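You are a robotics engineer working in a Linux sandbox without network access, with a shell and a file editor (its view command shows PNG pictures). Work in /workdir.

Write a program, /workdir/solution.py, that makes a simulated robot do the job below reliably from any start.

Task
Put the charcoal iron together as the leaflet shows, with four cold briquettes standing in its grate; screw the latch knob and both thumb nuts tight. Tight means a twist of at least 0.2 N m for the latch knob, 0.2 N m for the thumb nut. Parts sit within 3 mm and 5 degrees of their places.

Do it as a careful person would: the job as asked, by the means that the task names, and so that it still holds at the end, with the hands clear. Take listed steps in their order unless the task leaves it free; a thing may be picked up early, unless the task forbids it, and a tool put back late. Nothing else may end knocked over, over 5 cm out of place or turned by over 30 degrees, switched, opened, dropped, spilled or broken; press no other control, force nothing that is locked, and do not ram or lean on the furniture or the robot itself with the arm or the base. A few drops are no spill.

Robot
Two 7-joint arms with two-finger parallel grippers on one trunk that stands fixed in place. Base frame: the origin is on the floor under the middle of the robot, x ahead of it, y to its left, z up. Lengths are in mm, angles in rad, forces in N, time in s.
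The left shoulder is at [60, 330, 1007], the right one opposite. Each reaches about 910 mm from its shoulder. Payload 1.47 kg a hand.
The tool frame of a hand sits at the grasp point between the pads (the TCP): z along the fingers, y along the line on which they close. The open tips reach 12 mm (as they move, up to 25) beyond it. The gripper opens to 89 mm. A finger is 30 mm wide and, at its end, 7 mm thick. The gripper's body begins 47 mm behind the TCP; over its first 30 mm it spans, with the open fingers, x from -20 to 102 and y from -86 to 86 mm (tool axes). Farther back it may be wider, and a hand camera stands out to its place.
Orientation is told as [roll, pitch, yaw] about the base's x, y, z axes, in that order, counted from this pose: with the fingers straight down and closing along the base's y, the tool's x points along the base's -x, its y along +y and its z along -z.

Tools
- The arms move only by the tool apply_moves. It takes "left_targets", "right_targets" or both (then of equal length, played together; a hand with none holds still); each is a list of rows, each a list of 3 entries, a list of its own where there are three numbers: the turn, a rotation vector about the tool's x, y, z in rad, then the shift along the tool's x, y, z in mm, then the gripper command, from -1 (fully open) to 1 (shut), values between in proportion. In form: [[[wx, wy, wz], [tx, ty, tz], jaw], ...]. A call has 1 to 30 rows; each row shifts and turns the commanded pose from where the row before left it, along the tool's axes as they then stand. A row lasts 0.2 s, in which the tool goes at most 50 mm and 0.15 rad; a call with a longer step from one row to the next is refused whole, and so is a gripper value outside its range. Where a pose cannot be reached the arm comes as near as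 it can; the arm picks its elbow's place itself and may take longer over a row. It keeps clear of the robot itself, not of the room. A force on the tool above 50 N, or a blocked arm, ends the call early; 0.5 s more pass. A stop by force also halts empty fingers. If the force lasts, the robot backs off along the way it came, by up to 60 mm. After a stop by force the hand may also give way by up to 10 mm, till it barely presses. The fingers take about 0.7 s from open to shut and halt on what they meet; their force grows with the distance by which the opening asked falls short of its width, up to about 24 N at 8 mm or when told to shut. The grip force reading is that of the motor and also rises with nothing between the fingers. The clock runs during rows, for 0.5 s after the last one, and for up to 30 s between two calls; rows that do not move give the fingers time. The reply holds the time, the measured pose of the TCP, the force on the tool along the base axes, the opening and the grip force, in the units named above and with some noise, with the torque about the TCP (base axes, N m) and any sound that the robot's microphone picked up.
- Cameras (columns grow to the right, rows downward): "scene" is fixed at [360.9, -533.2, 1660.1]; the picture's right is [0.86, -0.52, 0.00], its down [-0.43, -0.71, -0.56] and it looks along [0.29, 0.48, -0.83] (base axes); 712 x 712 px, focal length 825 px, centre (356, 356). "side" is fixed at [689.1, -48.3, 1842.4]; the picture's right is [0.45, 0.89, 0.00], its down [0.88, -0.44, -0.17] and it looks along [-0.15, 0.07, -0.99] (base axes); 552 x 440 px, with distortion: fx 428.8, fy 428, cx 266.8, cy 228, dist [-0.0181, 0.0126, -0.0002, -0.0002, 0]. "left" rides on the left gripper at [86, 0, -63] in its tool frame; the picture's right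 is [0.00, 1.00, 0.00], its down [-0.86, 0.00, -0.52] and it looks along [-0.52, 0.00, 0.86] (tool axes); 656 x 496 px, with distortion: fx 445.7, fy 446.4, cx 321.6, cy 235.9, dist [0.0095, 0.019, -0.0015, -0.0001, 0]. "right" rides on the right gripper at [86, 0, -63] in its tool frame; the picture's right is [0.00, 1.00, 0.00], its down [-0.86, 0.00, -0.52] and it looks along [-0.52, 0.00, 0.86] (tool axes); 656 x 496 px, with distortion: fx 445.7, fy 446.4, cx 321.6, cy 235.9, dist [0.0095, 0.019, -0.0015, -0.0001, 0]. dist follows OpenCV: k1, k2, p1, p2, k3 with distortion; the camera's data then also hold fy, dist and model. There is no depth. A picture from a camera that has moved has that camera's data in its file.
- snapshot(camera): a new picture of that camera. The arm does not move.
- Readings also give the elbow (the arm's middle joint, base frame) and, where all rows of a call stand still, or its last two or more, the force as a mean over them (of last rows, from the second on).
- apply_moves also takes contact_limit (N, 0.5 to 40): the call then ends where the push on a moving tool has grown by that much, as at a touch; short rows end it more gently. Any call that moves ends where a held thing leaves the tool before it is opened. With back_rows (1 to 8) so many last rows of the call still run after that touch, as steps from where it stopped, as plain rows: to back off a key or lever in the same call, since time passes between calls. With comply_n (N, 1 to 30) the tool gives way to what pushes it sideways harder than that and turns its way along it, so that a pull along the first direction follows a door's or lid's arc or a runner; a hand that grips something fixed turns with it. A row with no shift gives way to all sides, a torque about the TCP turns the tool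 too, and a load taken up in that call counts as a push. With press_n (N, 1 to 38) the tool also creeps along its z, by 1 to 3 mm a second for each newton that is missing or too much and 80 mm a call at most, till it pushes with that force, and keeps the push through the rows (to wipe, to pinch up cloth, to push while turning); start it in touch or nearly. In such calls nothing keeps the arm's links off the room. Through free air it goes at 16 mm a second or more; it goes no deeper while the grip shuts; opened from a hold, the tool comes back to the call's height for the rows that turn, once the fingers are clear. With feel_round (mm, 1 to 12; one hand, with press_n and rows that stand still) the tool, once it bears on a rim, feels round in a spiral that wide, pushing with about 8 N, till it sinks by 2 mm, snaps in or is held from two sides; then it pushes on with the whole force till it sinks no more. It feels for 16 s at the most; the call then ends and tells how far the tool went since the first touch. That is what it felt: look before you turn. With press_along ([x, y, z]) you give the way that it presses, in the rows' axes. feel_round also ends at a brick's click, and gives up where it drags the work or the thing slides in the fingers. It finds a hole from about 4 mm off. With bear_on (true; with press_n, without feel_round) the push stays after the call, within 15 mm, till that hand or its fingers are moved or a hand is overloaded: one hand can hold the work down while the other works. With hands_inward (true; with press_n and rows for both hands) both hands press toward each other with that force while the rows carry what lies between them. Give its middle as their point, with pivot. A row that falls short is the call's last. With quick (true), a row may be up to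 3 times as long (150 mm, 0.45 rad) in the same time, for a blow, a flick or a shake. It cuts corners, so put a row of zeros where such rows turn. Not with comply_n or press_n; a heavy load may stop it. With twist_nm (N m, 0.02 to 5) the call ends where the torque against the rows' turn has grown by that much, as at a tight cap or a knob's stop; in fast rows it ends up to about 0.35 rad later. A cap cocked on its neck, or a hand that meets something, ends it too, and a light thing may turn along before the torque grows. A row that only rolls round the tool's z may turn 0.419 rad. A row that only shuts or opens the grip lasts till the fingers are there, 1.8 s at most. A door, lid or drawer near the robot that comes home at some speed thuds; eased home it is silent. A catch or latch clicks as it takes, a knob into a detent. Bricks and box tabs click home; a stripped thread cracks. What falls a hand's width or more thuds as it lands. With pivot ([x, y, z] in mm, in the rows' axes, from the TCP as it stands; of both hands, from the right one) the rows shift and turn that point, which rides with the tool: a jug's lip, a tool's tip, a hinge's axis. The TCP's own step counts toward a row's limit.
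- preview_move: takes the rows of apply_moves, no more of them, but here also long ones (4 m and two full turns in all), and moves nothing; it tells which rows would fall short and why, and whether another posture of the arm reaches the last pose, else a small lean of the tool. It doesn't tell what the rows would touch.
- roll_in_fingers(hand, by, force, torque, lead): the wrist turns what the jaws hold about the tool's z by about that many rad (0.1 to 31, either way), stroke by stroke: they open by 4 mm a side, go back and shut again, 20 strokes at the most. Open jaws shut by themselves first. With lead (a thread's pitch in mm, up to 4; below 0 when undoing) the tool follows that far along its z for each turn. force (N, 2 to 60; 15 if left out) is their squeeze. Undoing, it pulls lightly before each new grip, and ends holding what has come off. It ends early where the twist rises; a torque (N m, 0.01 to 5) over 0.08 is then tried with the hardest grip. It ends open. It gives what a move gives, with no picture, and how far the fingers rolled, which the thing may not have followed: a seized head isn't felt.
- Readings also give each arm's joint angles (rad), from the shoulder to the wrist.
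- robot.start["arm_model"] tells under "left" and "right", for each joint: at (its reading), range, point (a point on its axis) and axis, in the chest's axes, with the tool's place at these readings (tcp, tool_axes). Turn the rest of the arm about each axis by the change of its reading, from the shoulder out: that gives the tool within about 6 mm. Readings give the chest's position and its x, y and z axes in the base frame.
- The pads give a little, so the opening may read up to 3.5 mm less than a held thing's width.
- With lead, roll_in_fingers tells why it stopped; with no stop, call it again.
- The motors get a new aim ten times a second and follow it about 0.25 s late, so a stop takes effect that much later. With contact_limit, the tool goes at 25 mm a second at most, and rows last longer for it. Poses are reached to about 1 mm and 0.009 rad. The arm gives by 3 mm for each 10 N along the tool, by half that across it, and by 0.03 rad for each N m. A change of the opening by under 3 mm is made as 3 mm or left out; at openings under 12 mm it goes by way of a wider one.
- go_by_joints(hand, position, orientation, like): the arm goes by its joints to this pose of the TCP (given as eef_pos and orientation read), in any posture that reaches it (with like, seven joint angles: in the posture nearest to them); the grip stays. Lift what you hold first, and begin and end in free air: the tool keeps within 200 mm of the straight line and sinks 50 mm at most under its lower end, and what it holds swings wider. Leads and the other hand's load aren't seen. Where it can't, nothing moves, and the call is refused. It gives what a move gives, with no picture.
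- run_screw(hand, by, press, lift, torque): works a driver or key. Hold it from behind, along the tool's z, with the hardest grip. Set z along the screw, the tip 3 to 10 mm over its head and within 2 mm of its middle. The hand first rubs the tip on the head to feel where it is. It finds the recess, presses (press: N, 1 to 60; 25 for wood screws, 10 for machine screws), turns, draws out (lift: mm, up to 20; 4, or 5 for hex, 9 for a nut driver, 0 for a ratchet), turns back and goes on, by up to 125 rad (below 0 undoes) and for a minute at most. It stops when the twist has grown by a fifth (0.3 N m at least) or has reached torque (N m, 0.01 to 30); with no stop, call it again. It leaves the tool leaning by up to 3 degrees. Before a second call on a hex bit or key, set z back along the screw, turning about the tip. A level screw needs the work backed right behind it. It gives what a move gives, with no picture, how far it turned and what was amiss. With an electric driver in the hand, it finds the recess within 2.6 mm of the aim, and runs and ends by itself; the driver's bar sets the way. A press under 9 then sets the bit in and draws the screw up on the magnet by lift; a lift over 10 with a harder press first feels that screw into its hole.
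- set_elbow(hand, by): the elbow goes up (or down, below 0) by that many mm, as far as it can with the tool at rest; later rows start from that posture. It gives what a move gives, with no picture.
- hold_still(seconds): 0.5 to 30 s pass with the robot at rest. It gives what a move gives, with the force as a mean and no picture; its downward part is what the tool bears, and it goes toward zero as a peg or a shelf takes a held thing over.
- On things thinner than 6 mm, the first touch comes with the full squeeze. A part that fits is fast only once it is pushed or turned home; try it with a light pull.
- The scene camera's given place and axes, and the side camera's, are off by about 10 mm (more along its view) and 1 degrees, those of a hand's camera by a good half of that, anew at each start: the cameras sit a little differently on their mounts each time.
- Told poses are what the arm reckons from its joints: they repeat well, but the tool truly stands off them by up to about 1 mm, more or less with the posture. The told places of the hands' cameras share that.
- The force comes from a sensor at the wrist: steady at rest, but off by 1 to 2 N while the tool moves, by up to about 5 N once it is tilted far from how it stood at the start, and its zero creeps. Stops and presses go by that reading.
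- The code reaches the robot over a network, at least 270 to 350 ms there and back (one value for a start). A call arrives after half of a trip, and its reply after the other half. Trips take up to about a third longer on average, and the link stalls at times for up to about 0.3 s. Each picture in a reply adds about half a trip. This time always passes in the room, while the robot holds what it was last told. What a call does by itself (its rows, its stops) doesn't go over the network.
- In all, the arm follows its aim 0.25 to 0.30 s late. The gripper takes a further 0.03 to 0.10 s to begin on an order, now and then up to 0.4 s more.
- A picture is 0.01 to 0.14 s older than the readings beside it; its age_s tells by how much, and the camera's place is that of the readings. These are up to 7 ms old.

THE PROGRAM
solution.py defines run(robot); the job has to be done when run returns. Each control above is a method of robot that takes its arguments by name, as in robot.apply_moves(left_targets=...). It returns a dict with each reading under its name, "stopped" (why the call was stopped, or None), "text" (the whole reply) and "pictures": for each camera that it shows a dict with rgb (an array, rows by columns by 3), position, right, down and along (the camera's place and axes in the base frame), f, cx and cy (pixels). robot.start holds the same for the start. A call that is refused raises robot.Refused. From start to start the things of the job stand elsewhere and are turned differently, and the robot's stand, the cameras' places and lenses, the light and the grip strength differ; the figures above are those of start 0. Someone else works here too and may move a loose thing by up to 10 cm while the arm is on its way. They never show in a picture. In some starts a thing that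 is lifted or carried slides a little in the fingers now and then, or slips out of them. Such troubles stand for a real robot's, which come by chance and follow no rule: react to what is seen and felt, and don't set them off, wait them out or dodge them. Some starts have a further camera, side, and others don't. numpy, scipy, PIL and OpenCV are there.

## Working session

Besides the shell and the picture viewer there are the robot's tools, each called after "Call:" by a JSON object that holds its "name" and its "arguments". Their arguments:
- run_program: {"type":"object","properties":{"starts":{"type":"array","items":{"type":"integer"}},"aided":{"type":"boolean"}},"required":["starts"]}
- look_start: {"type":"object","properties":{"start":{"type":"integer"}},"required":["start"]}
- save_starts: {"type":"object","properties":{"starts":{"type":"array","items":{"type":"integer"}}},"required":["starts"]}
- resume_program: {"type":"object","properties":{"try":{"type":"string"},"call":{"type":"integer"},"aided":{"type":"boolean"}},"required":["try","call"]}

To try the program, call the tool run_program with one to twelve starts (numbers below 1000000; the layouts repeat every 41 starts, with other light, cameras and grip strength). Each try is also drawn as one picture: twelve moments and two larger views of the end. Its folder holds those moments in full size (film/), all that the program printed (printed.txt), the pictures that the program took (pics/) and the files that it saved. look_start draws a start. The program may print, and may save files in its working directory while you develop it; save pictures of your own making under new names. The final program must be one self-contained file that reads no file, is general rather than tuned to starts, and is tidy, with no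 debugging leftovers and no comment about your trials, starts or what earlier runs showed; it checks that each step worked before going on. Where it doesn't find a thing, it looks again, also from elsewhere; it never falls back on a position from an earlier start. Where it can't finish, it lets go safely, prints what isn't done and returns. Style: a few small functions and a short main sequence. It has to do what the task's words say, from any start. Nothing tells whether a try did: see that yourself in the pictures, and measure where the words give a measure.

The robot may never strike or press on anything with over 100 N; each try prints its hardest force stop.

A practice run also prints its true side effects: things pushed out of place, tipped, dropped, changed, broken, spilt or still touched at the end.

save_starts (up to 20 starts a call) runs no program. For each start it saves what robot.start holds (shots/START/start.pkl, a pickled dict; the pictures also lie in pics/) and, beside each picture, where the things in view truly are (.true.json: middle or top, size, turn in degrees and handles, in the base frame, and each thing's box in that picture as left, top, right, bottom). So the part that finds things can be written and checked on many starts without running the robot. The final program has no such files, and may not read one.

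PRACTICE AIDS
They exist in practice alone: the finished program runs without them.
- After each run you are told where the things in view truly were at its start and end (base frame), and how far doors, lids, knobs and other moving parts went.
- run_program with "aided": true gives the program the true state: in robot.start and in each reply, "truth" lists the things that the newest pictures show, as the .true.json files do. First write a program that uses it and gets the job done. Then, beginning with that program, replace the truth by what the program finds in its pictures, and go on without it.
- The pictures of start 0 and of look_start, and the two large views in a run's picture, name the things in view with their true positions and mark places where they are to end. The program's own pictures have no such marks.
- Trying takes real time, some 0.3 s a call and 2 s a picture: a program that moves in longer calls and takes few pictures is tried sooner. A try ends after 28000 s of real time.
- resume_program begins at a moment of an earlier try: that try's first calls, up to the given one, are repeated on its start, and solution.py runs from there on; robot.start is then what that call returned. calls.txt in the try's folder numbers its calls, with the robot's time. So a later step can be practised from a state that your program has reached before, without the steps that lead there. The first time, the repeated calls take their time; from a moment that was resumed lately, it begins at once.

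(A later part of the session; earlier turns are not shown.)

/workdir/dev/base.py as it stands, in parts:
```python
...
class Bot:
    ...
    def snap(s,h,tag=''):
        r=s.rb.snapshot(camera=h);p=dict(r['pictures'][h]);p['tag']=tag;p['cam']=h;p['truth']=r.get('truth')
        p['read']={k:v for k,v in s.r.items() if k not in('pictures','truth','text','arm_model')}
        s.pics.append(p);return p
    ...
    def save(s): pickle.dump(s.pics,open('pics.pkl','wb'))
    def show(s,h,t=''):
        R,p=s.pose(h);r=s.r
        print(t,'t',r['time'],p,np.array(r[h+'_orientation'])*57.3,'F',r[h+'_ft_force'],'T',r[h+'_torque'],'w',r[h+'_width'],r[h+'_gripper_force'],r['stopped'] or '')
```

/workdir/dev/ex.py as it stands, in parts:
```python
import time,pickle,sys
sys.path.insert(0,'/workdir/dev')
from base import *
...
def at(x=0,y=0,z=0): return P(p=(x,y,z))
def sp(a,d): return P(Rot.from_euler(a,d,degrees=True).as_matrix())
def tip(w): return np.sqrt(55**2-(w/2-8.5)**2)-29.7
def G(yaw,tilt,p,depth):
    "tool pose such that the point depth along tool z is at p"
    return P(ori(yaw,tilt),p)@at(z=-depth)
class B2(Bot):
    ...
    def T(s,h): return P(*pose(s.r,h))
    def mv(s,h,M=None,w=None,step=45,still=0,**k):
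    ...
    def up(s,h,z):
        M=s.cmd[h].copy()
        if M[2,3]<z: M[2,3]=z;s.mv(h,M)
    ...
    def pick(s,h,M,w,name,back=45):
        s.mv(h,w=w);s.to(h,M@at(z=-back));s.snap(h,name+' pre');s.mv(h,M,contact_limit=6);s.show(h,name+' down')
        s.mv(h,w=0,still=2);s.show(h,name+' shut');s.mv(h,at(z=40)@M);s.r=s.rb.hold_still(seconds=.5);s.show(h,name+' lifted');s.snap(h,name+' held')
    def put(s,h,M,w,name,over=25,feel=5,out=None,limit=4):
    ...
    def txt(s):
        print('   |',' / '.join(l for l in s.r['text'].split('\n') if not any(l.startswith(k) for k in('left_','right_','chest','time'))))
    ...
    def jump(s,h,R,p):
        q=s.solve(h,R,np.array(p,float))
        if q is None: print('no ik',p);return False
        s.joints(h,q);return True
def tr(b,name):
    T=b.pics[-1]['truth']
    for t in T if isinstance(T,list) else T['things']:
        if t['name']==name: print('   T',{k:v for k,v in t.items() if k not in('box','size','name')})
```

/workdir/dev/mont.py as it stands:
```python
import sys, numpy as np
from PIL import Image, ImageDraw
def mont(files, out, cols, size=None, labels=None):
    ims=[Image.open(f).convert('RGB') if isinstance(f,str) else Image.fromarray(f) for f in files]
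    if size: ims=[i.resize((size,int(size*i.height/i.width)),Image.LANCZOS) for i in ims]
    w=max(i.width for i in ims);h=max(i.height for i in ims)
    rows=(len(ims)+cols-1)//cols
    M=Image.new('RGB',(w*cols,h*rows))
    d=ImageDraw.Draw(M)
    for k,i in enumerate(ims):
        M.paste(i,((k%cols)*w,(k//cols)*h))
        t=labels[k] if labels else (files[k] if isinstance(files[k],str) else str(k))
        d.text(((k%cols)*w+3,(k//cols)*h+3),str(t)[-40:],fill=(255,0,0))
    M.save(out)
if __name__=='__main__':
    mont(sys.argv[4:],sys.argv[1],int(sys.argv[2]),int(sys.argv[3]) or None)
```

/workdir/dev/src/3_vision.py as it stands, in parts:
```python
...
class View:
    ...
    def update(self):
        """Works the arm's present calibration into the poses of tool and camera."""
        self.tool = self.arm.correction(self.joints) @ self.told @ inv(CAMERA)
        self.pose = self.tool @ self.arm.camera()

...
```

Call:
{"name": "resume_program", "arguments": {"try": "runs/012_start0", "call": 155, "aided": true}}

```text
start 0: the program ran to its end; ended at 475 s after 119 calls; force stops 0; side effects: none; picture: runs/013_start0/film.png
truly, at the start (base frame, mm): fire grate middle [506.0, 302.0, 775.0], turned 103.0 degrees; charcoal briquette middle [618.0, 243.0, 772.0], turned 149.0 degrees; charcoal briquette middle [768.0, 395.0, 772.0], turned 73.0 degrees; charcoal briquette middle [801.0, 179.0, 754.0], turned 92.0 degrees; charcoal briquette middle [720.0, 273.0, 772.0], turned 32.0 degrees; iron lid middle [535.0, -295.0, 801.0], turned -90.0 degrees; heat shield middle [655.0, -290.0, 762.0], turned -90.0 degrees; handle pillar middle [422.0, -98.0, 750.0], turned 92.0 degrees; handle pillar middle [740.0, -146.0, 774.0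], turned -37.0 degrees; wooden handle middle [739.0, -33.0, 763.0], turned -82.0 degrees; latch knob middle [457.0, -54.0, 766.0], turned 163.0 degrees; thumb nut middle [429.0, -166.0, 747.0], turned 135.0 degrees; thumb nut middle [460.0, 28.0, 759.0], turned -17.0 degrees; charcoal iron middle [615.0, 2.0, 794.0], turned -90.0 degrees; iron parts board middle [610.0, 0.0, 752.0], turned -90.0 degrees
truly, at the end (base frame, mm): charcoal briquette middle [768.0, 395.0, 772.0], turned 73.0 degrees; charcoal briquette middle [801.0, 179.0, 754.0], turned 92.0 degrees; iron lid middle [616.0, 2.0, 871.0], turned -90.0 degrees; heat shield middle [655.0, -290.0, 762.0], turned -90.0 degrees; handle pillar middle [422.0, -98.0, 750.0], turned 92.0 degrees; handle pillar middle [740.0, -146.0, 774.0], turned -37.0 degrees; wooden handle middle [739.0, -33.0, 763.0], turned -82.0 degrees; latch knob middle [615.0, -88.0, 843.0], turned 163.0 degrees; thumb nut middle [429.0, -166.0, 747.0], turned 135.0 degrees; thumb nut middle [460.0, 28.0, 759.0], turned -17.0 degrees; charcoal iron middle [615.0, 2.0, 794.0], turned -90.0 degrees; iron parts board middle [610.0, 0.0, 752.0], turned -90.0 degrees; iron leaflet middle [945.0, -15.0, 873.0], turned -86.0 degrees; teal t-shirt middle [889.0, -358.0, 769.0], its own corners (two of the hem, then the upper outer ends) [[944.0, -342.0, 741.0], [931.0, -405.0, 741.0], [897.0, -458.0, 742.0], [844.0, -342.0, 741.0]], the middle of its top edge [894.0, -412.0, 767.0], 21% lying open
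0.5, 0.1, 2.2] T [0.01, 0.03, 0.02] w 27.2 24.1 
11 f [-0.1 -0.1  0.2] c [614.65 -86.41]  t 379.9 [615.  -85.7 875.9] [-0.17 -0.23 40.11] F [0.1, 0.5, -0.1] T [-0.03, 0.0, 0.03] w 28.0 24.4 
12 f [1.8 1.8 0. ] c [614.82 -86.22]  t 388.3 [615.  -86.2 871.6] [ 0.    0.   39.59] F [2.7, 2.8, -0.2] T [0.02, -0.04, 0.02] w 27.5 24.2 
13 f [ 1.6  1.5 -0.1] c [614.96 -86.05]  t 397.2 [615.1 -86.2 871.9] [ 0.   -0.11 39.71] F [2.8, 2.2, -0.1] T [0.04, 0.02, 0.02] w 27.2 23.6 
14 f [1.8 1.4 0. ] c [615.1  -85.88]  t 405.5 [615.  -86.1 871.8] [-0.11  0.4  40.  ] F [0.3, 0.4, -0.2] T [0.06, 0.0, -0.01] w 28.0 23.7 
15 f [0.  0.2 0.2] c [615.11 -85.87]  t 414.0 [614.9 -86.  871.1] [ 0.    0.11 40.  ] F [0.1, 0.4, -0.3] T [0.0, 0.06, -0.03] w 27.5 23.9 
16 f [-0.1 -0.1  0.2] c [615.1  -85.88]  t 422.8 [614.7 -86.1 871. ] [ 0.    0.11 39.77] F [-0.1, 0.1, -0.2] T [0.0, 0.03, -0.02] w 27.2 24.0 
17 f [-0.3  0.   0.2] c [615.09 -85.9 ]  t 431.3 [614.9 -86.1 871.1] [ 0.    0.11 39.82] F [-0.2, 0.0, -0.3] T [-0.01, 0.02, -0.02] w 28.0 23.9 
18 f [-0.6 -0.6  0.2] c [615.03 -85.96]  t 439.7 [615.  -86.3 871.8] [ 0.    0.17 39.88] F [-0.1, 0.3, -0.2] T [-0.02, 0.05, 0.0] w 27.5 24.2 
19 f [0.1 0.  0. ] c [615.04 -85.95]  t 448.2 [615.1 -86.3 871.7] [ 0.    0.11 39.59] F [-0.3, -0.1, -0.2] T [-0.01, 0.02, -0.01] w 26.8 24.0 
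20 f [0.4 0.7 0.2] c [615.09 -85.89]  t 456.7 [615.4 -86.  871.6] [ 0.    0.   39.88] F [2.1, 1.8, 0.1] T [0.04, -0.02, 0.02] w 28.0 24.0 
21 f [0.7 0.7 0. ] c [615.15 -85.82]  t 464.8 [615.3 -86.3 871.7] [ 0.11  0.4  71.91] F [-0.6, -0.3, -0.1] T [-0.03, -0.18, -0.12] w 28.0 24.2 stopped in row 8 (right hand): the torque grew by the amount asked; the commanded pose is now the measured one
   | right joints allow a turn about the tool's z of: [0.873, -5.76] / stopped in row 8 (right hand): the torque grew by the amount asked; the commanded pose is now the measured one
 t 466.1 [615.3 -86.2 871.7] [ 0.11  0.4  72.08] F [1.4, -0.7, -0.2] T [0.01, -0.02, -0.11] w 28.0 23.7 
   T {'centre': [615.0, -88.0, 843.0], 'yaw': 166.0, 'tilt': 0, 'foot_top_z': [825.0, 862.0]}
 t 468.1 [615.3 -86.2 871.7] [ 0.    0.4  69.22] F [0.4, -0.3, 0.2] T [0.0, 0.19, 0.14] w 28.0 24.0 
 t 469.8 [615.3 -85.9 871.7] [ 0.    0.29 65.49] F [0.8, 0.3, -0.2] T [0.03, 0.16, 0.08] w 27.5 24.2 
 t 471.4 [615.4 -85.8 871.7] [ 0.    0.29 61.88] F [0.4, 0.2, -0.2] T [-0.04, -0.04, 0.09] w 27.2 23.8 
   T {'centre': [615.0, -88.0, 843.0], 'yaw': 163.0, 'tilt': 0, 'foot_top_z': [825.0, 862.0]}
```

```bash
cd /workdir && cut -c1-170 runs/013_start0/printed.txt | head -5; tail -10 runs/013_start0/calls.txt; cat > solution.py <<'E'
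import sys; sys.path.insert(0,'/workdir/dev')
from ex import *
def run(robot):
    robot.start.update(robot.hold_still(seconds=.5))
    b=B2(robot)
    try: go(b,robot)
    finally: b.save()
Z=[0,0,0]
def go(b,robot):
    h='right'
    def A(rows,**k):
        b.r=robot.apply_moves(right_targets=rows,**k)
    def rep(t):
        r=b.r;b.snap(h);T=b.pics[-1]['truth'];T=T if isinstance(T,list) else T['things']
        print(t,'yaw %.1f'%(r['right_orientation'][2]*57.3),'T',r['right_torque'],'w',r['right_width'],(r['stopped'] or '')[:50],[{k:v for k,v in x.items() if k not in('box','size','name','centre','tilt')} for x in T if x['name'] in('latch knob',)],[x['yaw'] for x in T if 'iron' in x['name'][:13]])
    def regrip():
        A([[Z,Z,.15]]);d=np.radians(125)-b.r['right_orientation'][2];A([[[0,0,-d/4],Z,.15]]*4);A([[Z,Z,1]]+[[Z,Z,1]]*2)
    for step,tw in((.03,.2),(.03,.25),(.03,.3),(.03,.4),(.1,.3),(.1,.4),(.1,.6),(.3,.4),(.3,.6)):
        regrip();rep('grip');A([[[0,0,step],Z,1]]*min(30,int(1/step)),twist_nm=tw);rep(f'{step} {tw}')
    regrip()
    for i in range(12):
        A([[[0,0,.03],Z,1]]);rep('step')
    regrip()
    b.r=robot.roll_in_fingers(hand=h,by=.6,torque=.3,lead=1.25);rep('roll');b.txt()
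E
```

```text
0 f [-1.1 -0.9  0.3] c [614.91 -86.11]  t 285.4 [614.6 -86.3 875.1] [-0.11  0.11 39.71] F [-2.3, -1.8, 0.0] T [0.0, -0.04, 0.03] w 27.5 23.8 
1 f [-1.7 -1.7  0.5] c [614.76 -86.29]  t 294.0 [614.8 -85.9 875.7] [-0.23 -0.11 39.71] F [-0.3, -0.2, -0.4] T [-0.03, -0.03, 0.0] w 27.2 24.0 
2 f [-0.7 -0.6  0.4] c [614.7  -86.36]  t 302.3 [614.9 -85.8 875.6] [-0.23  0.   39.82] F [-0.3, 0.1, -0.4] T [-0.01, -0.01, 0.01] w 28.0 23.8 
3 f [-0.9 -0.7  0.2] c [614.63 -86.45]  t 310.8 [615.4 -85.7 875.3] [-0.17  0.   39.94] F [0.2, -0.3, -0.1] T [-0.01, -0.03, 0.02] w 27.5 23.5 
4 f [-0.4 -0.3  0.1] c [614.59 -86.48]  t 319.4 [615.1 -85.7 876.1] [-0.23 -0.11 40.05] F [-0.5, 0.1, -0.2] T [-0.14, -0.16, -0.02] w 27.2 24.0 
265 462.5 s apply_moves
266 464.8 s apply_moves
267 466.1 s hold_still
268 466.3 s snapshot
269 468.1 s apply_moves
270 469.8 s apply_moves
271 471.4 s apply_moves
272 472.6 s apply_moves
273 474.1 s apply_moves
274 474.3 s snapshot
```

Call:
{"name": "resume_program", "arguments": {"try": "runs/013_start0", "call": 268, "aided": true}}

```text
start 0: the program ran to its end; ended at 588 s after 87 calls; force stops 0; side effects: none; picture: runs/014_start0/film.png
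truly, at the start (base frame, mm): fire grate middle [506.0, 302.0, 775.0], turned 103.0 degrees; charcoal briquette middle [618.0, 243.0, 772.0], turned 149.0 degrees; charcoal briquette middle [768.0, 395.0, 772.0], turned 73.0 degrees; charcoal briquette middle [801.0, 179.0, 754.0], turned 92.0 degrees; charcoal briquette middle [720.0, 273.0, 772.0], turned 32.0 degrees; iron lid middle [535.0, -295.0, 801.0], turned -90.0 degrees; heat shield middle [655.0, -290.0, 762.0], turned -90.0 degrees; handle pillar middle [422.0, -98.0, 750.0], turned 92.0 degrees; handle pillar middle [740.0, -146.0, 774.0], turned -37.0 degrees; wooden handle middle [739.0, -33.0, 763.0], turned -82.0 degrees; latch knob middle [457.0, -54.0, 766.0], turned 163.0 degrees; thumb nut middle [429.0, -166.0, 747.0], turned 135.0 degrees; thumb nut middle [460.0, 28.0, 759.0], turned -17.0 degrees; charcoal iron middle [615.0, 2.0, 794.0], turned -90.0 degrees; iron parts board middle [610.0, 0.0, 752.0], turned -90.0 degrees
truly, at the end (base frame, mm): charcoal briquette middle [768.0, 395.0, 772.0], turned 73.0 degrees; charcoal briquette middle [801.0, 179.0, 754.0], turned 92.0 degrees; iron lid middle [616.0, 2.0, 871.0], turned -90.0 degrees; heat shield middle [655.0, -290.0, 762.0], turned -90.0 degrees; handle pillar middle [422.0, -98.0, 750.0], turned 92.0 degrees; handle pillar middle [740.0, -146.0, 774.0], turned -37.0 degrees; wooden handle middle [739.0, -33.0, 763.0], turned -82.0 degrees; latch knob middle [615.0, -88.0, 843.0], turned 151.0 degrees; thumb nut middle [429.0, -166.0, 747.0], turned 135.0 degrees; thumb nut middle [460.0, 28.0, 759.0], turned -17.0 degrees; charcoal iron middle [615.0, 2.0, 794.0], turned -90.0 degrees; iron parts board middle [610.0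, 0.0, 752.0], turned -90.0 degrees; iron leaflet middle [945.0, -15.0, 873.0], turned -86.0 degrees; teal t-shirt middle [889.0, -358.0, 769.0], its own corners (two of the hem, then the upper outer ends) [[944.0, -342.0, 741.0], [931.0, -405.0, 741.0], [897.0, -458.0, 742.0], [844.0, -342.0, 741.0]], the middle of its top edge [894.0, -412.0, 767.0], 21% lying open
_z': [825.0, 862.0]}] [-90.0, -90.0, -90.0, -86.0]
grip yaw 124.9 T [0.09, 0.0, -0.03] w 28.0  [{'yaw': 154.0, 'foot_top_z': [825.0, 862.0]}] [-90.0, -90.0, -90.0, -86.0]
0.1 0.6 yaw 68.4 T [0.0, -0.03, 0.28] w 28.0  [{'yaw': 154.0, 'foot_top_z': [825.0, 862.0]}] [-90.0, -90.0, -90.0, -86.0]
grip yaw 125.1 T [-0.01, -0.01, 0.04] w 28.0  [{'yaw': 154.0, 'foot_top_z': [825.0, 862.0]}] [-90.0, -90.0, -90.0, -86.0]
0.3 0.4 yaw 74.1 T [-0.02, -0.01, 0.36] w 27.5  [{'yaw': 153.0, 'foot_top_z': [825.0, 862.0]}] [-90.0, -90.0, -90.0, -86.0]
grip yaw 125.3 T [-0.21, 0.3, -0.01] w 28.0  [{'yaw': 153.0, 'foot_top_z': [825.0, 862.0]}] [-90.0, -90.0, -90.0, -86.0]
0.3 0.6 yaw 73.9 T [0.06, -0.01, 0.36] w 27.2  [{'yaw': 152.0, 'foot_top_z': [825.0, 862.0]}] [-90.0, -90.0, -90.0, -86.0]
step yaw 123.8 T [-0.05, 0.09, 0.24] w 28.0  [{'yaw': 152.0, 'foot_top_z': [825.0, 862.0]}] [-90.0, -90.0, -90.0, -86.0]
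step yaw 121.9 T [0.01, -0.03, 0.21] w 28.0  [{'yaw': 152.0, 'foot_top_z': [825.0, 862.0]}] [-90.0, -90.0, -90.0, -86.0]
step yaw 120.0 T [-0.08, 0.09, 0.19] w 28.0  [{'yaw': 152.0, 'foot_top_z': [825.0, 862.0]}] [-90.0, -90.0, -90.0, -86.0]
step yaw 118.4 T [-0.08, 0.07, 0.18] w 28.0  [{'yaw': 152.0, 'foot_top_z': [825.0, 862.0]}] [-90.0, -90.0, -90.0, -86.0]
step yaw 116.5 T [-0.05, 0.08, 0.17] w 27.5  [{'yaw': 152.0, 'foot_top_z': [825.0, 862.0]}] [-90.0, -90.0, -90.0, -86.0]
step yaw 115.0 T [0.01, 0.04, 0.16] w 27.5  [{'yaw': 152.0, 'foot_top_z': [825.0, 862.0]}] [-90.0, -90.0, -90.0, -86.0]
step yaw 113.1 T [0.0, 0.02, 0.13] w 27.5  [{'yaw': 152.0, 'foot_top_z': [825.0, 862.0]}] [-90.0, -90.0, -90.0, -86.0]
step yaw 111.3 T [0.0, 0.01, 0.08] w 27.5  [{'yaw': 152.0, 'foot_top_z': [825.0, 862.0]}] [-90.0, -90.0, -90.0, -86.0]
step yaw 109.8 T [-0.05, 0.04, 0.13] w 27.2  [{'yaw': 152.0, 'foot_top_z': [825.0, 862.0]}] [-90.0, -90.0, -90.0, -86.0]
step yaw 108.3 T [-0.02, 0.04, 0.18] w 27.2  [{'yaw': 152.0, 'foot_top_z': [825.0, 862.0]}] [-90.0, -90.0, -90.0, -86.0]
step yaw 106.5 T [0.02, 0.1, 0.23] w 27.2  [{'yaw': 152.0, 'foot_top_z': [825.0, 862.0]}] [-90.0, -90.0, -90.0, -86.0]
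step yaw 104.8 T [0.04, 0.1, 0.28] w 27.2  [{'yaw': 152.0, 'foot_top_z': [825.0, 862.0]}] [-90.0, -90.0, -90.0, -86.0]
roll yaw 103.7 T [-0.01, 0.05, 0.01] w 41.2 the twist at the wrist rose to the torque asked fo [{'yaw': 151.0, 'foot_top_z': [825.0, 862.0]}] [-90.0, -90.0, -90.0, -86.0]
   | fingers rolled: 0.314 / strokes: 2 / stopped: the twist at the wrist rose to the torque asked for
```

```bash
cd /workdir && sed -e "s/, 'foot_top_z.*//" runs/014_start0/printed.txt | grep -v ^grip | head -7
```

```text
0.03 0.2 yaw 119.9 T [0.1, -0.04, -0.08] w 27.2 stopped in row 4 (right hand): the torque grew by  [{'yaw': 164.0
0.03 0.25 yaw 115.2 T [-0.02, 0.17, -0.05] w 27.2 stopped in row 7 (right hand): the torque grew by  [{'yaw': 161.0
0.03 0.3 yaw 114.4 T [0.1, -0.1, -0.05] w 27.2 stopped in row 7 (right hand): the torque grew by  [{'yaw': 160.0
0.03 0.4 yaw 74.0 T [0.06, 0.02, 0.34] w 27.5  [{'yaw': 155.0
0.1 0.3 yaw 106.8 T [-0.04, 0.0, -0.09] w 27.2 stopped in row 5 (right hand): the torque grew by  [{'yaw': 155.0
0.1 0.4 yaw 104.8 T [-0.04, 0.02, -0.07] w 27.5 stopped in row 5 (right hand): the torque grew by  [{'yaw': 154.0
0.1 0.6 yaw 68.4 T [0.0, -0.03, 0.28] w 28.0  [{'yaw': 154.0
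```

```bash
cd /workdir
cat > solution.py <<'E'
import sys; sys.path.insert(0,'/workdir/dev')
from ex import *
def run(robot):
    robot.start.update(robot.hold_still(seconds=.5))
    b=B2(robot)
    try: go(b,robot)
    finally: b.save()
Z=[0,0,0]
def go(b,robot):
    h='right'
    L=at(615.6,3.8,822)@sp('z',-90)
    g=G(180,0,(0,0,-4),tip(50))
    b.pick(h,at(655.2,-289.8,761.4)@sp('z',-90)@g,66,'shield');tr(b,'heat shield')
    b.put(h,L@at(-30.4,0,19)@g,62,'shield',over=90,limit=3);tr(b,'heat shield')
    g=G(180,0,(0,0,22),tip(20))
    b.pick(h,at(740.3,-145,752)@sp('z',-90)@g,40,'pillar');tr(b,'handle pillar')
    b.put(h,L@at(-95.5,0,21)@g,32,'pillar',over=88,limit=3);tr(b,'handle pillar')
    b.pick(h,G(0,-30,(421.5,-97,750),tip(20)-7),40,'pillar2');tr(b,'handle pillar')
    b.put(h,G(180,60,(540,-300,752+22.5),tip(20)-7),40,'pillar2 stand',feel=0,limit=2);tr(b,'handle pillar')
    b.pick(h,at(540,-300,752)@sp('z',-90)@g,40,'pillar3');tr(b,'handle pillar')
    b.put(h,L@at(34.7,0,21)@g,32,'pillar3',over=88,limit=3);tr(b,'handle pillar')
    g=G(180,0,(0,0,3),tip(28))
    b.pick(h,at(739.3,-31.5,752)@sp('z',-81.6)@g,46,'handle');tr(b,'wooden handle')
    b.put(h,L@at(-30.4,0,66)@g,40,'handle',over=45,limit=3);tr(b,'wooden handle')
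    g=G(180,0,(0,0,2),tip(28))
    b.pick(h,at(460,30,752)@sp('z',-90)@g,44,'nut');tr(b,'thumb nut')
    b.put(h,L@at(34.7,0,93)@g,0,'nut',over=15,limit=3);tr(b,'thumb nut')
E
```

```text
(no output)
```

Call:
{"name": "resume_program", "arguments": {"try": "runs/013_start0", "call": 274, "aided": true}}

```text
start 0: the program crashed; ended at 526 s after 23 calls; force stops 0; side effects: none; picture: runs/015_start0/film.png
truly, at the start (base frame, mm): fire grate middle [506.0, 302.0, 775.0], turned 103.0 degrees; charcoal briquette middle [618.0, 243.0, 772.0], turned 149.0 degrees; charcoal briquette middle [768.0, 395.0, 772.0], turned 73.0 degrees; charcoal briquette middle [801.0, 179.0, 754.0], turned 92.0 degrees; charcoal briquette middle [720.0, 273.0, 772.0], turned 32.0 degrees; iron lid middle [535.0, -295.0, 801.0], turned -90.0 degrees; heat shield middle [655.0, -290.0, 762.0], turned -90.0 degrees; handle pillar middle [422.0, -98.0, 750.0], turned 92.0 degrees; handle pillar middle [740.0, -146.0, 774.0], turned -37.0 degrees; wooden handle middle [739.0, -33.0, 763.0], turned -82.0 degrees; latch knob middle [457.0, -54.0, 766.0], turned 163.0 degrees; thumb nut middle [429.0, -166.0, 747.0], turned 135.0 degrees; thumb nut middle [460.0, 28.0, 759.0], turned -17.0 degrees; charcoal iron middle [615.0, 2.0, 794.0], turned -90.0 degrees; iron parts board middle [610.0, 0.0, 752.0], turned -90.0 degrees
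truly, at the end (base frame, mm): charcoal briquette middle [768.0, 395.0, 772.0], turned 73.0 degrees; charcoal briquette middle [801.0, 179.0, 754.0], turned 92.0 degrees; iron lid middle [616.0, 2.0, 871.0], turned -90.0 degrees; heat shield middle [616.0, 33.0, 839.0], turned -91.0 degrees; handle pillar middle [422.0, -98.0, 750.0], turned 92.0 degrees; handle pillar middle [740.0, -146.0, 774.0], turned -37.0 degrees; wooden handle middle [739.0, -33.0, 763.0], turned -82.0 degrees; latch knob middle [615.0, -88.0, 843.0], turned 163.0 degrees; thumb nut middle [429.0, -166.0, 747.0], turned 135.0 degrees; thumb nut middle [460.0, 28.0, 759.0], turned -17.0 degrees; charcoal iron middle [615.0, 2.0, 794.0], turned -90.0 degrees; iron parts board middle [610.0, 0.0, 752.0], turned -90.0 degrees; iron leaflet middle [945.0, -15.0, 873.0], turned -86.0 degrees
shield down t 484.0 [ 655.7 -290.4  779.4] [-0.11  0.23 89.79] F [0.4, 0.1, 0.1] T [0.0, 0.05, 0.01] w 66.0 0.2 
shield shut t 485.6 [ 655.7 -290.4  779.8] [-0.11  0.23 89.79] F [0.1, 0.0, 0.2] T [0.08, 0.0, 0.02] w 50.0 24.0 
shield lifted t 487.9 [ 655.7 -289.7  820. ] [-0.11  0.23 89.79] F [0.4, -0.1, -1.9] T [0.01, 0.06, 0.0] w 50.0 24.0 
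   T {'centre': [655.0, -289.0, 802.0], 'yaw': -90.0, 'tilt': 0, 'foot_top_z': [801.0, 804.0]}
shield touch t 498.0 [614.7  32.6 910.7] [ 0.17  0.11 90.02] F [0.3, -1.3, -1.4] T [0.01, 0.07, 0.02] w 50.0 23.4 stopped in row 12 (right hand): the force on the tool changed by as much as was asked; the commanded pose now lies on the row's line, as far along as the tool got
   off [-0.9  -1.6  50.93]
shield felt t 519.0 [615.2  32.7 855.6] [ 0.   -0.11 89.39] F [-0.9, -4.5, 7.2] T [-0.08, 0.03, 0.04] w 50.0 24.1 
   | right joints allow a turn about the tool's z of: [1.047, -5.585] / the right tool went since the first touch: [-0.2, 0.0, -1.3]
   off [-0.4  -1.5  -4.17]
   T {'centre': [616.0, 33.0, 839.0], 'yaw': -91.0, 'tilt': 0, 'foot_top_z': [838.0, 841.0]}
no ik [ 740.3 -145.  1000. ]
Traceback (most recent call last):
  File "solution.py", line 6, in run
    try: go(b,robot)
         ~~^^^^^^^^^
  File "solution.py", line 16, in go
    b.pick(h,at(740.3,-145,752)@sp('z',-90)@g,40,'pillar');tr(b,'handle pillar')
    ~~~~~~^^^^^^^^^^^^^^^^^^^^^^^^^^^^^^^^^^^^^^^^^^^^^^^^
  File "/workdir/dev/ex.py", line 34, in pick
    s.mv(h,w=w);s.to(h,M@at(z=-back));s.snap(h,name+' pre');s.mv(h,M,contact_limit=6);s.show(h,name+' down')
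                ~~~~^^^^^^^^^^^^^^^^^
  File "/workdir/dev/ex.py", line 32, in to
    assert s.jump(h,A[:3,:3],A[:3,3]);s.cmd[h]=s.T(h);s.mv(h,M)
           ~~~~~~^^^^^^^^^^^^^^^^^^^^
AssertionError
```

```bash
cd /workdir && tail -3 runs/015_start0/calls.txt; cat > solution.py <<'E'
import sys; sys.path.insert(0,'/workdir/dev')
from ex import *
def run(robot):
    robot.start.update(robot.hold_still(seconds=.5))
    b=B2(robot)
    try: go(b,robot)
    finally: b.save()
Z=[0,0,0]
def to(s,h,M,safe=1000):
    s.up(h,min(safe,960) if norm(s.cmd[h][:2,3]-[60,-330])<660 else 900);A=M.copy();A[2,3]=max(safe,M[2,3]);d=A[:2,3]-[60,-330]
    if norm(d)>640: A[:2,3]-=d/norm(d)*(norm(d)-640)
    C=s.cmd[h].copy();d=C[:2,3]-[60,-330]
    if norm(d)>660: C[:2,3]-=d/norm(d)*(norm(d)-640);C[2,3]=990;s.mv(h,C)
    assert s.jump(h,A[:3,:3],A[:3,3]);s.cmd[h]=s.T(h);s.mv(h,M)
B2.to=to
def slide(b,h,M,top,w,name):
    b.to(h,at(z=top+6)@M);b.snap(h,name+' over')
    b.mv(h,at(z=top-10)@M,step=3,contact_limit=3);b.show(h,name+' touch');d=b.T(h)[:3,3]-M[:3,3];print('   off',d)
    if d[2]>top-4:
        b.mv(h,still=2,press_n=6,feel_round=5);b.show(h,name+' felt');b.txt();print('   off',b.T(h)[:3,3]-M[:3,3])
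    for i in range(3):
        try: b.mv(h,still=20,press_n=6,comply_n=2)
        except b.rb.Refused as e: print(e);b.mv(h,still=20,press_n=6)
        b.show(h,name+' slid');d=b.T(h)[:3,3]-M[:3,3];print('   off',d)
        if d[2]<2: break
    b.snap(h,name+' in')
    if w: b.mv(h,w=w,still=1);b.mv(h,b.cmd[h]@at(z=-50));b.snap(h,name+' after')
def go(b,robot):
    h='right'
    L=at(615.6,3.8,822)@sp('z',-90)
    g=G(180,0,(0,0,22),tip(20))
    b.pick(h,at(740.3,-145,752)@sp('z',-90)@g,40,'pillar')
    slide(b,h,L@at(-95.5,0,19)@g,79,32,'pillar');tr(b,'handle pillar')
    b.pick(h,G(0,-30,(421.5,-97,750),tip(20)-7),40,'pillar2');tr(b,'handle pillar')
    b.put(h,G(180,60,(540,-300,752+22.5),tip(20)-7),40,'pillar2 stand',feel=0,limit=2);tr(b,'handle pillar')
    b.pick(h,at(540,-300,752)@sp('z',-90)@g,40,'pillar3')
    slide(b,h,L@at(34.7,0,19)@g,79,32,'pillar3');tr(b,'handle pillar')
    g=G(180,8,(0,0,3),tip(28))
    b.pick(h,at(739.3,-31.5,752)@sp('z',-81.6)@G(180,0,(0,0,3),0)@sp('x',-12)@at(z=-tip(28)),46,'handle') if 0 else b.pick(h,at(739.3,-31.5,752)@sp('z',-81.6)@G(180,0,(0,0,3),tip(28)),46,'handle');tr(b,'wooden handle')
    slide(b,h,L@at(-30.4,0,64)@G(180,0,(0,0,3),tip(28)),34,40,'handle');tr(b,'wooden handle')
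    g=G(180,0,(0,0,2),tip(28))
    b.pick(h,at(460,30,752)@sp('z',-90)@g,44,'nut');tr(b,'thumb nut')
    b.put(h,L@at(34.7,0,93)@g,0,'nut',over=15,limit=3);tr(b,'thumb nut')
E
```

```text
295 523.2 s snapshot
296 524.6 s apply_moves
297 526.0 s apply_moves
```

Call:
{"name": "resume_program", "arguments": {"try": "runs/015_start0", "call": 295, "aided": true}}

```text
start 0: the program ran to its end; ended at 716 s after 107 calls; force stops 0; side effects: iron lid is still touched; picture: runs/016_start0/film.png
truly, at the start (base frame, mm): fire grate middle [506.0, 302.0, 775.0], turned 103.0 degrees; charcoal briquette middle [618.0, 243.0, 772.0], turned 149.0 degrees; charcoal briquette middle [768.0, 395.0, 772.0], turned 73.0 degrees; charcoal briquette middle [801.0, 179.0, 754.0], turned 92.0 degrees; charcoal briquette middle [720.0, 273.0, 772.0], turned 32.0 degrees; iron lid middle [535.0, -295.0, 801.0], turned -90.0 degrees; heat shield middle [655.0, -290.0, 762.0], turned -90.0 degrees; handle pillar middle [422.0, -98.0, 750.0], turned 92.0 degrees; handle pillar middle [740.0, -146.0, 774.0], turned -37.0 degrees; wooden handle middle [739.0, -33.0, 763.0], turned -82.0 degrees; latch knob middle [457.0, -54.0, 766.0], turned 163.0 degrees; thumb nut middle [429.0, -166.0, 747.0], turned 135.0 degrees; thumb nut middle [460.0, 28.0, 759.0], turned -17.0 degrees; charcoal iron middle [615.0, 2.0, 794.0], turned -90.0 degrees; iron parts board middle [610.0, 0.0, 752.0], turned -90.0 degrees
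truly, at the end (base frame, mm): charcoal briquette middle [768.0, 395.0, 772.0], turned 73.0 degrees; charcoal briquette middle [801.0, 179.0, 754.0], turned 92.0 degrees; iron lid middle [616.0, 2.0, 871.0], turned -90.0 degrees; heat shield middle [616.0, 33.0, 839.0], turned -91.0 degrees; handle pillar middle [616.0, -32.0, 863.0], turned -135.0 degrees; handle pillar middle [462.0, 38.0, 762.0], turned -133.0 degrees; wooden handle middle [739.0, -33.0, 763.0], turned -82.0 degrees; latch knob middle [615.0, -88.0, 843.0], turned 163.0 degrees; thumb nut middle [429.0, -166.0, 747.0], turned 135.0 degrees; thumb nut middle [442.0, 20.0, 753.0], turned 48.0 degrees; charcoal iron middle [615.0, 2.0, 794.0], turned -90.0 degrees; iron parts board middle [610.0, 0.0, 752.0], turned -90.0 degrees; iron leaflet middle [945.0, -15.0, 873.0], turned -86.0 degrees
8] T [0.01, 0.07, 0.01] w 19.2 23.9 
   off [-0.4   1.   69.62]
pillar3 slid t 653.6 [615.6 -30.  891.5] [ 0.    0.   90.13] F [0.5, -0.1, -0.8] T [0.01, 0.05, 0.0] w 19.2 24.0 
   off [0.   0.9  3.22]
pillar3 slid t 658.6 [616.  -29.5 888.7] [-0.11 -0.11 90.19] F [-0.3, 0.0, 5.2] T [-0.01, 0.09, 0.01] w 19.2 23.4 
   off [0.4  1.4  0.42]
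   T {'centre': [616.0, -32.0, 863.0], 'yaw': -135.0, 'tilt': 0, 'foot_top_z': [841.0, 886.0]}
   T {'centre': [483.0, 37.0, 762.0], 'yaw': -133.0, 'tilt': 90, 'foot_top_z': [749.0, 774.0]}
handle down t 670.6 [719.1 -40.  848.4] [-0.29 -0.11 98.5 ] F [0.6, 0.2, -0.1] T [-0.02, 0.07, 0.01] w 46.0 0.1 
handle shut t 672.4 [719.1 -40.  848.2] [-0.29 -0.11 98.38] F [0.6, 0.2, 0.0] T [-0.04, 0.07, 0.01] w 0.0 20.1 
handle lifted t 674.7 [719.1 -40.1 847.1] [-0.29 -0.11 98.38] F [0.5, 0.1, 0.0] T [-0.01, 0.05, 0.01] w 0.0 19.7 
   T {'centre': [739.0, -33.0, 763.0], 'yaw': -82.0, 'tilt': 0, 'foot_top_z': [752.0, 774.0]}
handle touch t 684.8 [615.2  34.  938.2] [-0.11  0.17 90.08] F [0.5, 0.1, 0.4] T [-0.01, 0.05, 0.0] w 0.0 19.3 
   off [-0.4  -0.2  24.18]
handle slid t 689.9 [615.   33.8 871.7] [-0.11  0.17 90.08] F [0.4, 0.1, 0.1] T [-0.03, 0.04, 0.0] w 0.0 19.7 
   off [ -0.6   -0.4  -42.32]
   T {'centre': [739.0, -33.0, 763.0], 'yaw': -82.0, 'tilt': 0, 'foot_top_z': [752.0, 774.0]}
nut down t 702.3 [460.8  31.4 794.8] [ 0.    0.   90.02] F [-0.3, 0.3, 1.5] T [-0.02, 0.04, 0.0] w 44.0 0.0 stopped in row 1 (right hand): the force on the tool changed by as much as was asked; the commanded pose now lies on the row's line, as far along as the tool got
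nut shut t 704.2 [460.7  31.2 795.3] [-0.06 -0.17 90.02] F [0.1, 0.3, 2.9] T [0.03, 0.03, -0.01] w 0.0 17.2 
nut lifted t 706.6 [459.5  28.7 818.7] [-0.06 -0.11 89.9 ] F [0.4, 0.0, -0.1] T [0.0, 0.04, 0.01] w 0.0 17.0 
   T {'centre': [429.0, -166.0, 747.0], 'yaw': 135.0, 'tilt': 0, 'foot_top_z': [740.0, 754.0]}
   T {'centre': [442.0, 20.0, 753.0], 'yaw': 48.0, 'tilt': 52, 'foot_top_z': [733.0, 772.0]}
nut touch t 715.5 [615.3 -31.  944.2] [ 0.    0.   90.42] F [0.4, 0.1, 0.8] T [-0.03, 0.06, 0.0] w 0.0 18.1 stopped in row 5 (right hand): the force on the tool changed by as much as was asked; the commanded pose now lies on the row's line, as far along as the tool got
   off [-0.3  -0.1   2.18]
   T {'centre': [429.0, -166.0, 747.0], 'yaw': 135.0, 'tilt': 0, 'foot_top_z': [740.0, 754.0]}
   T {'centre': [442.0, 20.0, 753.0], 'yaw': 48.0, 'tilt': 52, 'foot_top_z': [733.0, 772.0]}
```

```bash
cd /workdir && cut -c1-175 runs/016_start0/printed.txt | head -34; python3 - <<'E'
import pickle,sys
sys.path.insert(0,'dev')
from mont import mont
P=pickle.load(open('runs/015_start0/pics.pkl','rb'))+pickle.load(open('runs/016_start0/pics.pkl','rb'))+pickle.load(open('runs/011_start0/pics.pkl','rb'))
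keep=[0,1,2,4,5,6,7,8,10,11,13,17,19,20,-5,-4,-3,-2]
mont([P[i]['rgb'] for i in keep],'view/m1.png',6,330,[P[i]['tag'] for i in keep])
E
```

```text
pillar down t 535.8 [ 739.2 -145.7  797.3] [ 0.    0.   90.13] F [0.5, 0.2, 0.1] T [-0.04, 0.06, 0.01] w 40.5 0.1 
pillar shut t 537.6 [ 739.2 -145.7  797.6] [ 0.   -0.11 90.13] F [0.5, 0.2, 0.1] T [-0.04, 0.08, 0.01] w 19.5 23.8 
pillar lifted t 540.7 [ 738.6 -145.4  835.8] [ 0.    0.   90.13] F [0.6, 0.1, -0.7] T [-0.02, 0.09, -0.01] w 19.5 23.9 
pillar touch t 550.3 [607.6  93.3 968.9] [-0.11 -0.52 90.08] F [0.6, 0.1, -1.0] T [-0.03, 0.07, 0.0] w 19.5 24.4 
   off [-8.   -6.   80.62]
pillar felt t 567.9 [609.3  96.2 965.2] [-0.4 -0.8 89.9] F [-0.6, 0.8, 4.2] T [0.01, 0.04, 0.0] w 19.5 23.9 
   | right hand out of reach, approached as far as the arm can: row 3 (row 3: the arm is stretched; short by 0.0 mm and 0.0 rad) / right joints allow a turn about the tool's z
   off [-6.3  -3.1  76.92]
pillar slid t 573.0 [609.3  96.  965.2] [-0.4 -0.8 89.9] F [-1.0, 0.6, 5.3] T [0.01, 0.07, 0.01] w 19.5 24.1 
   off [-6.3  -3.3  76.92]
pillar slid t 578.0 [609.3  95.8 965.2] [-0.4  -0.69 89.9 ] F [-0.1, 0.3, 5.1] T [-0.01, 0.01, 0.0] w 19.5 23.7 
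   off [-6.3  -3.5  76.92]
pillar slid t 583.0 [609.4  95.8 965.2] [-0.4  -0.69 89.9 ] F [0.0, 0.2, 5.1] T [0.0, 0.03, 0.01] w 19.5 23.7 
   off [-6.2  -3.5  76.92]
   T {'centre': [422.0, -98.0, 750.0], 'yaw': 92.0, 'tilt': 90, 'foot_top_z': [736.0, 764.0]}
   T {'centre': [608.0, 95.0, 942.0], 'yaw': -41.0, 'tilt': 10, 'foot_top_z': [917.0, 966.0]}
pillar2 down t 602.5 [411.8 -96.7 768.8] [ -0.11 -30.08  -0.17] F [0.3, -0.1, 0.9] T [0.0, 0.06, 0.0] w 40.0 0.1 stopped in row 2 (right hand): the force on the tool changed b
pillar2 shut t 604.4 [411.1 -96.5 769.8] [  0.  -30.2   0. ] F [0.4, 0.0, 4.6] T [0.0, 0.11, -0.02] w 19.2 24.2 
pillar2 lifted t 606.8 [411.9 -97.  805.8] [  0.29 -30.2    0.17] F [0.4, 0.0, -0.8] T [0.01, 0.03, 0.0] w 19.2 24.1 
   T {'centre': [422.0, -99.0, 786.0], 'yaw': 90.0, 'tilt': 90, 'foot_top_z': [771.0, 800.0]}
   T {'centre': [483.0, 37.0, 762.0], 'yaw': -133.0, 'tilt': 90, 'foot_top_z': [749.0, 774.0]}
pillar2 stand touch t 619.9 [ 526.  -300.   784.4] [ -0.17  60.22 179.92] F [0.1, -0.4, 0.7] T [0.04, 0.05, 0.04] w 19.2 23.9 stopped in row 8 (right hand): the force on the t
   off [1.83 0.   0.76]
   T {'centre': [545.0, -303.0, 774.0], 'yaw': -135.0, 'tilt': 0, 'foot_top_z': [752.0, 797.0]}
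   T {'centre': [483.0, 37.0, 762.0], 'yaw': -133.0, 'tilt': 90, 'foot_top_z': [749.0, 774.0]}
pillar3 down t 635.5 [ 539.8 -300.8  799.5] [ 0.    0.23 89.79] F [0.6, 0.0, 0.0] T [0.0, 0.07, 0.01] w 40.0 0.0 
pillar3 shut t 637.3 [ 539.8 -300.8  799.7] [ 0.    0.23 89.67] F [0.7, -0.2, 0.5] T [0.03, 0.09, 0.01] w 19.2 24.0 
pillar3 lifted t 639.6 [ 539.7 -301.   839.9] [ 0.    0.23 89.67] F [0.8, 0.0, -1.1] T [0.0, 0.09, 0.0] w 19.2 24.0 
pillar3 touch t 648.6 [615.2 -29.9 957.9] [ 0.11  0.   90.13] F [0.7, -0.1, -0.8] T [0.01, 0.07, 0.01] w 19.2 23.9 
   off [-0.4   1.   69.62]
pillar3 slid t 653.6 [615.6 -30.  891.5] [ 0.    0.   90.13] F [0.5, -0.1, -0.8] T [0.01, 0.05, 0.0] w 19.2 24.0 
   off [0.   0.9  3.22]
pillar3 slid t 658.6 [616.  -29.5 888.7] [-0.11 -0.11 90.19] F [-0.3, 0.0, 5.2] T [-0.01, 0.09, 0.01] w 19.2 23.4 
   off [0.4  1.4  0.42]
```

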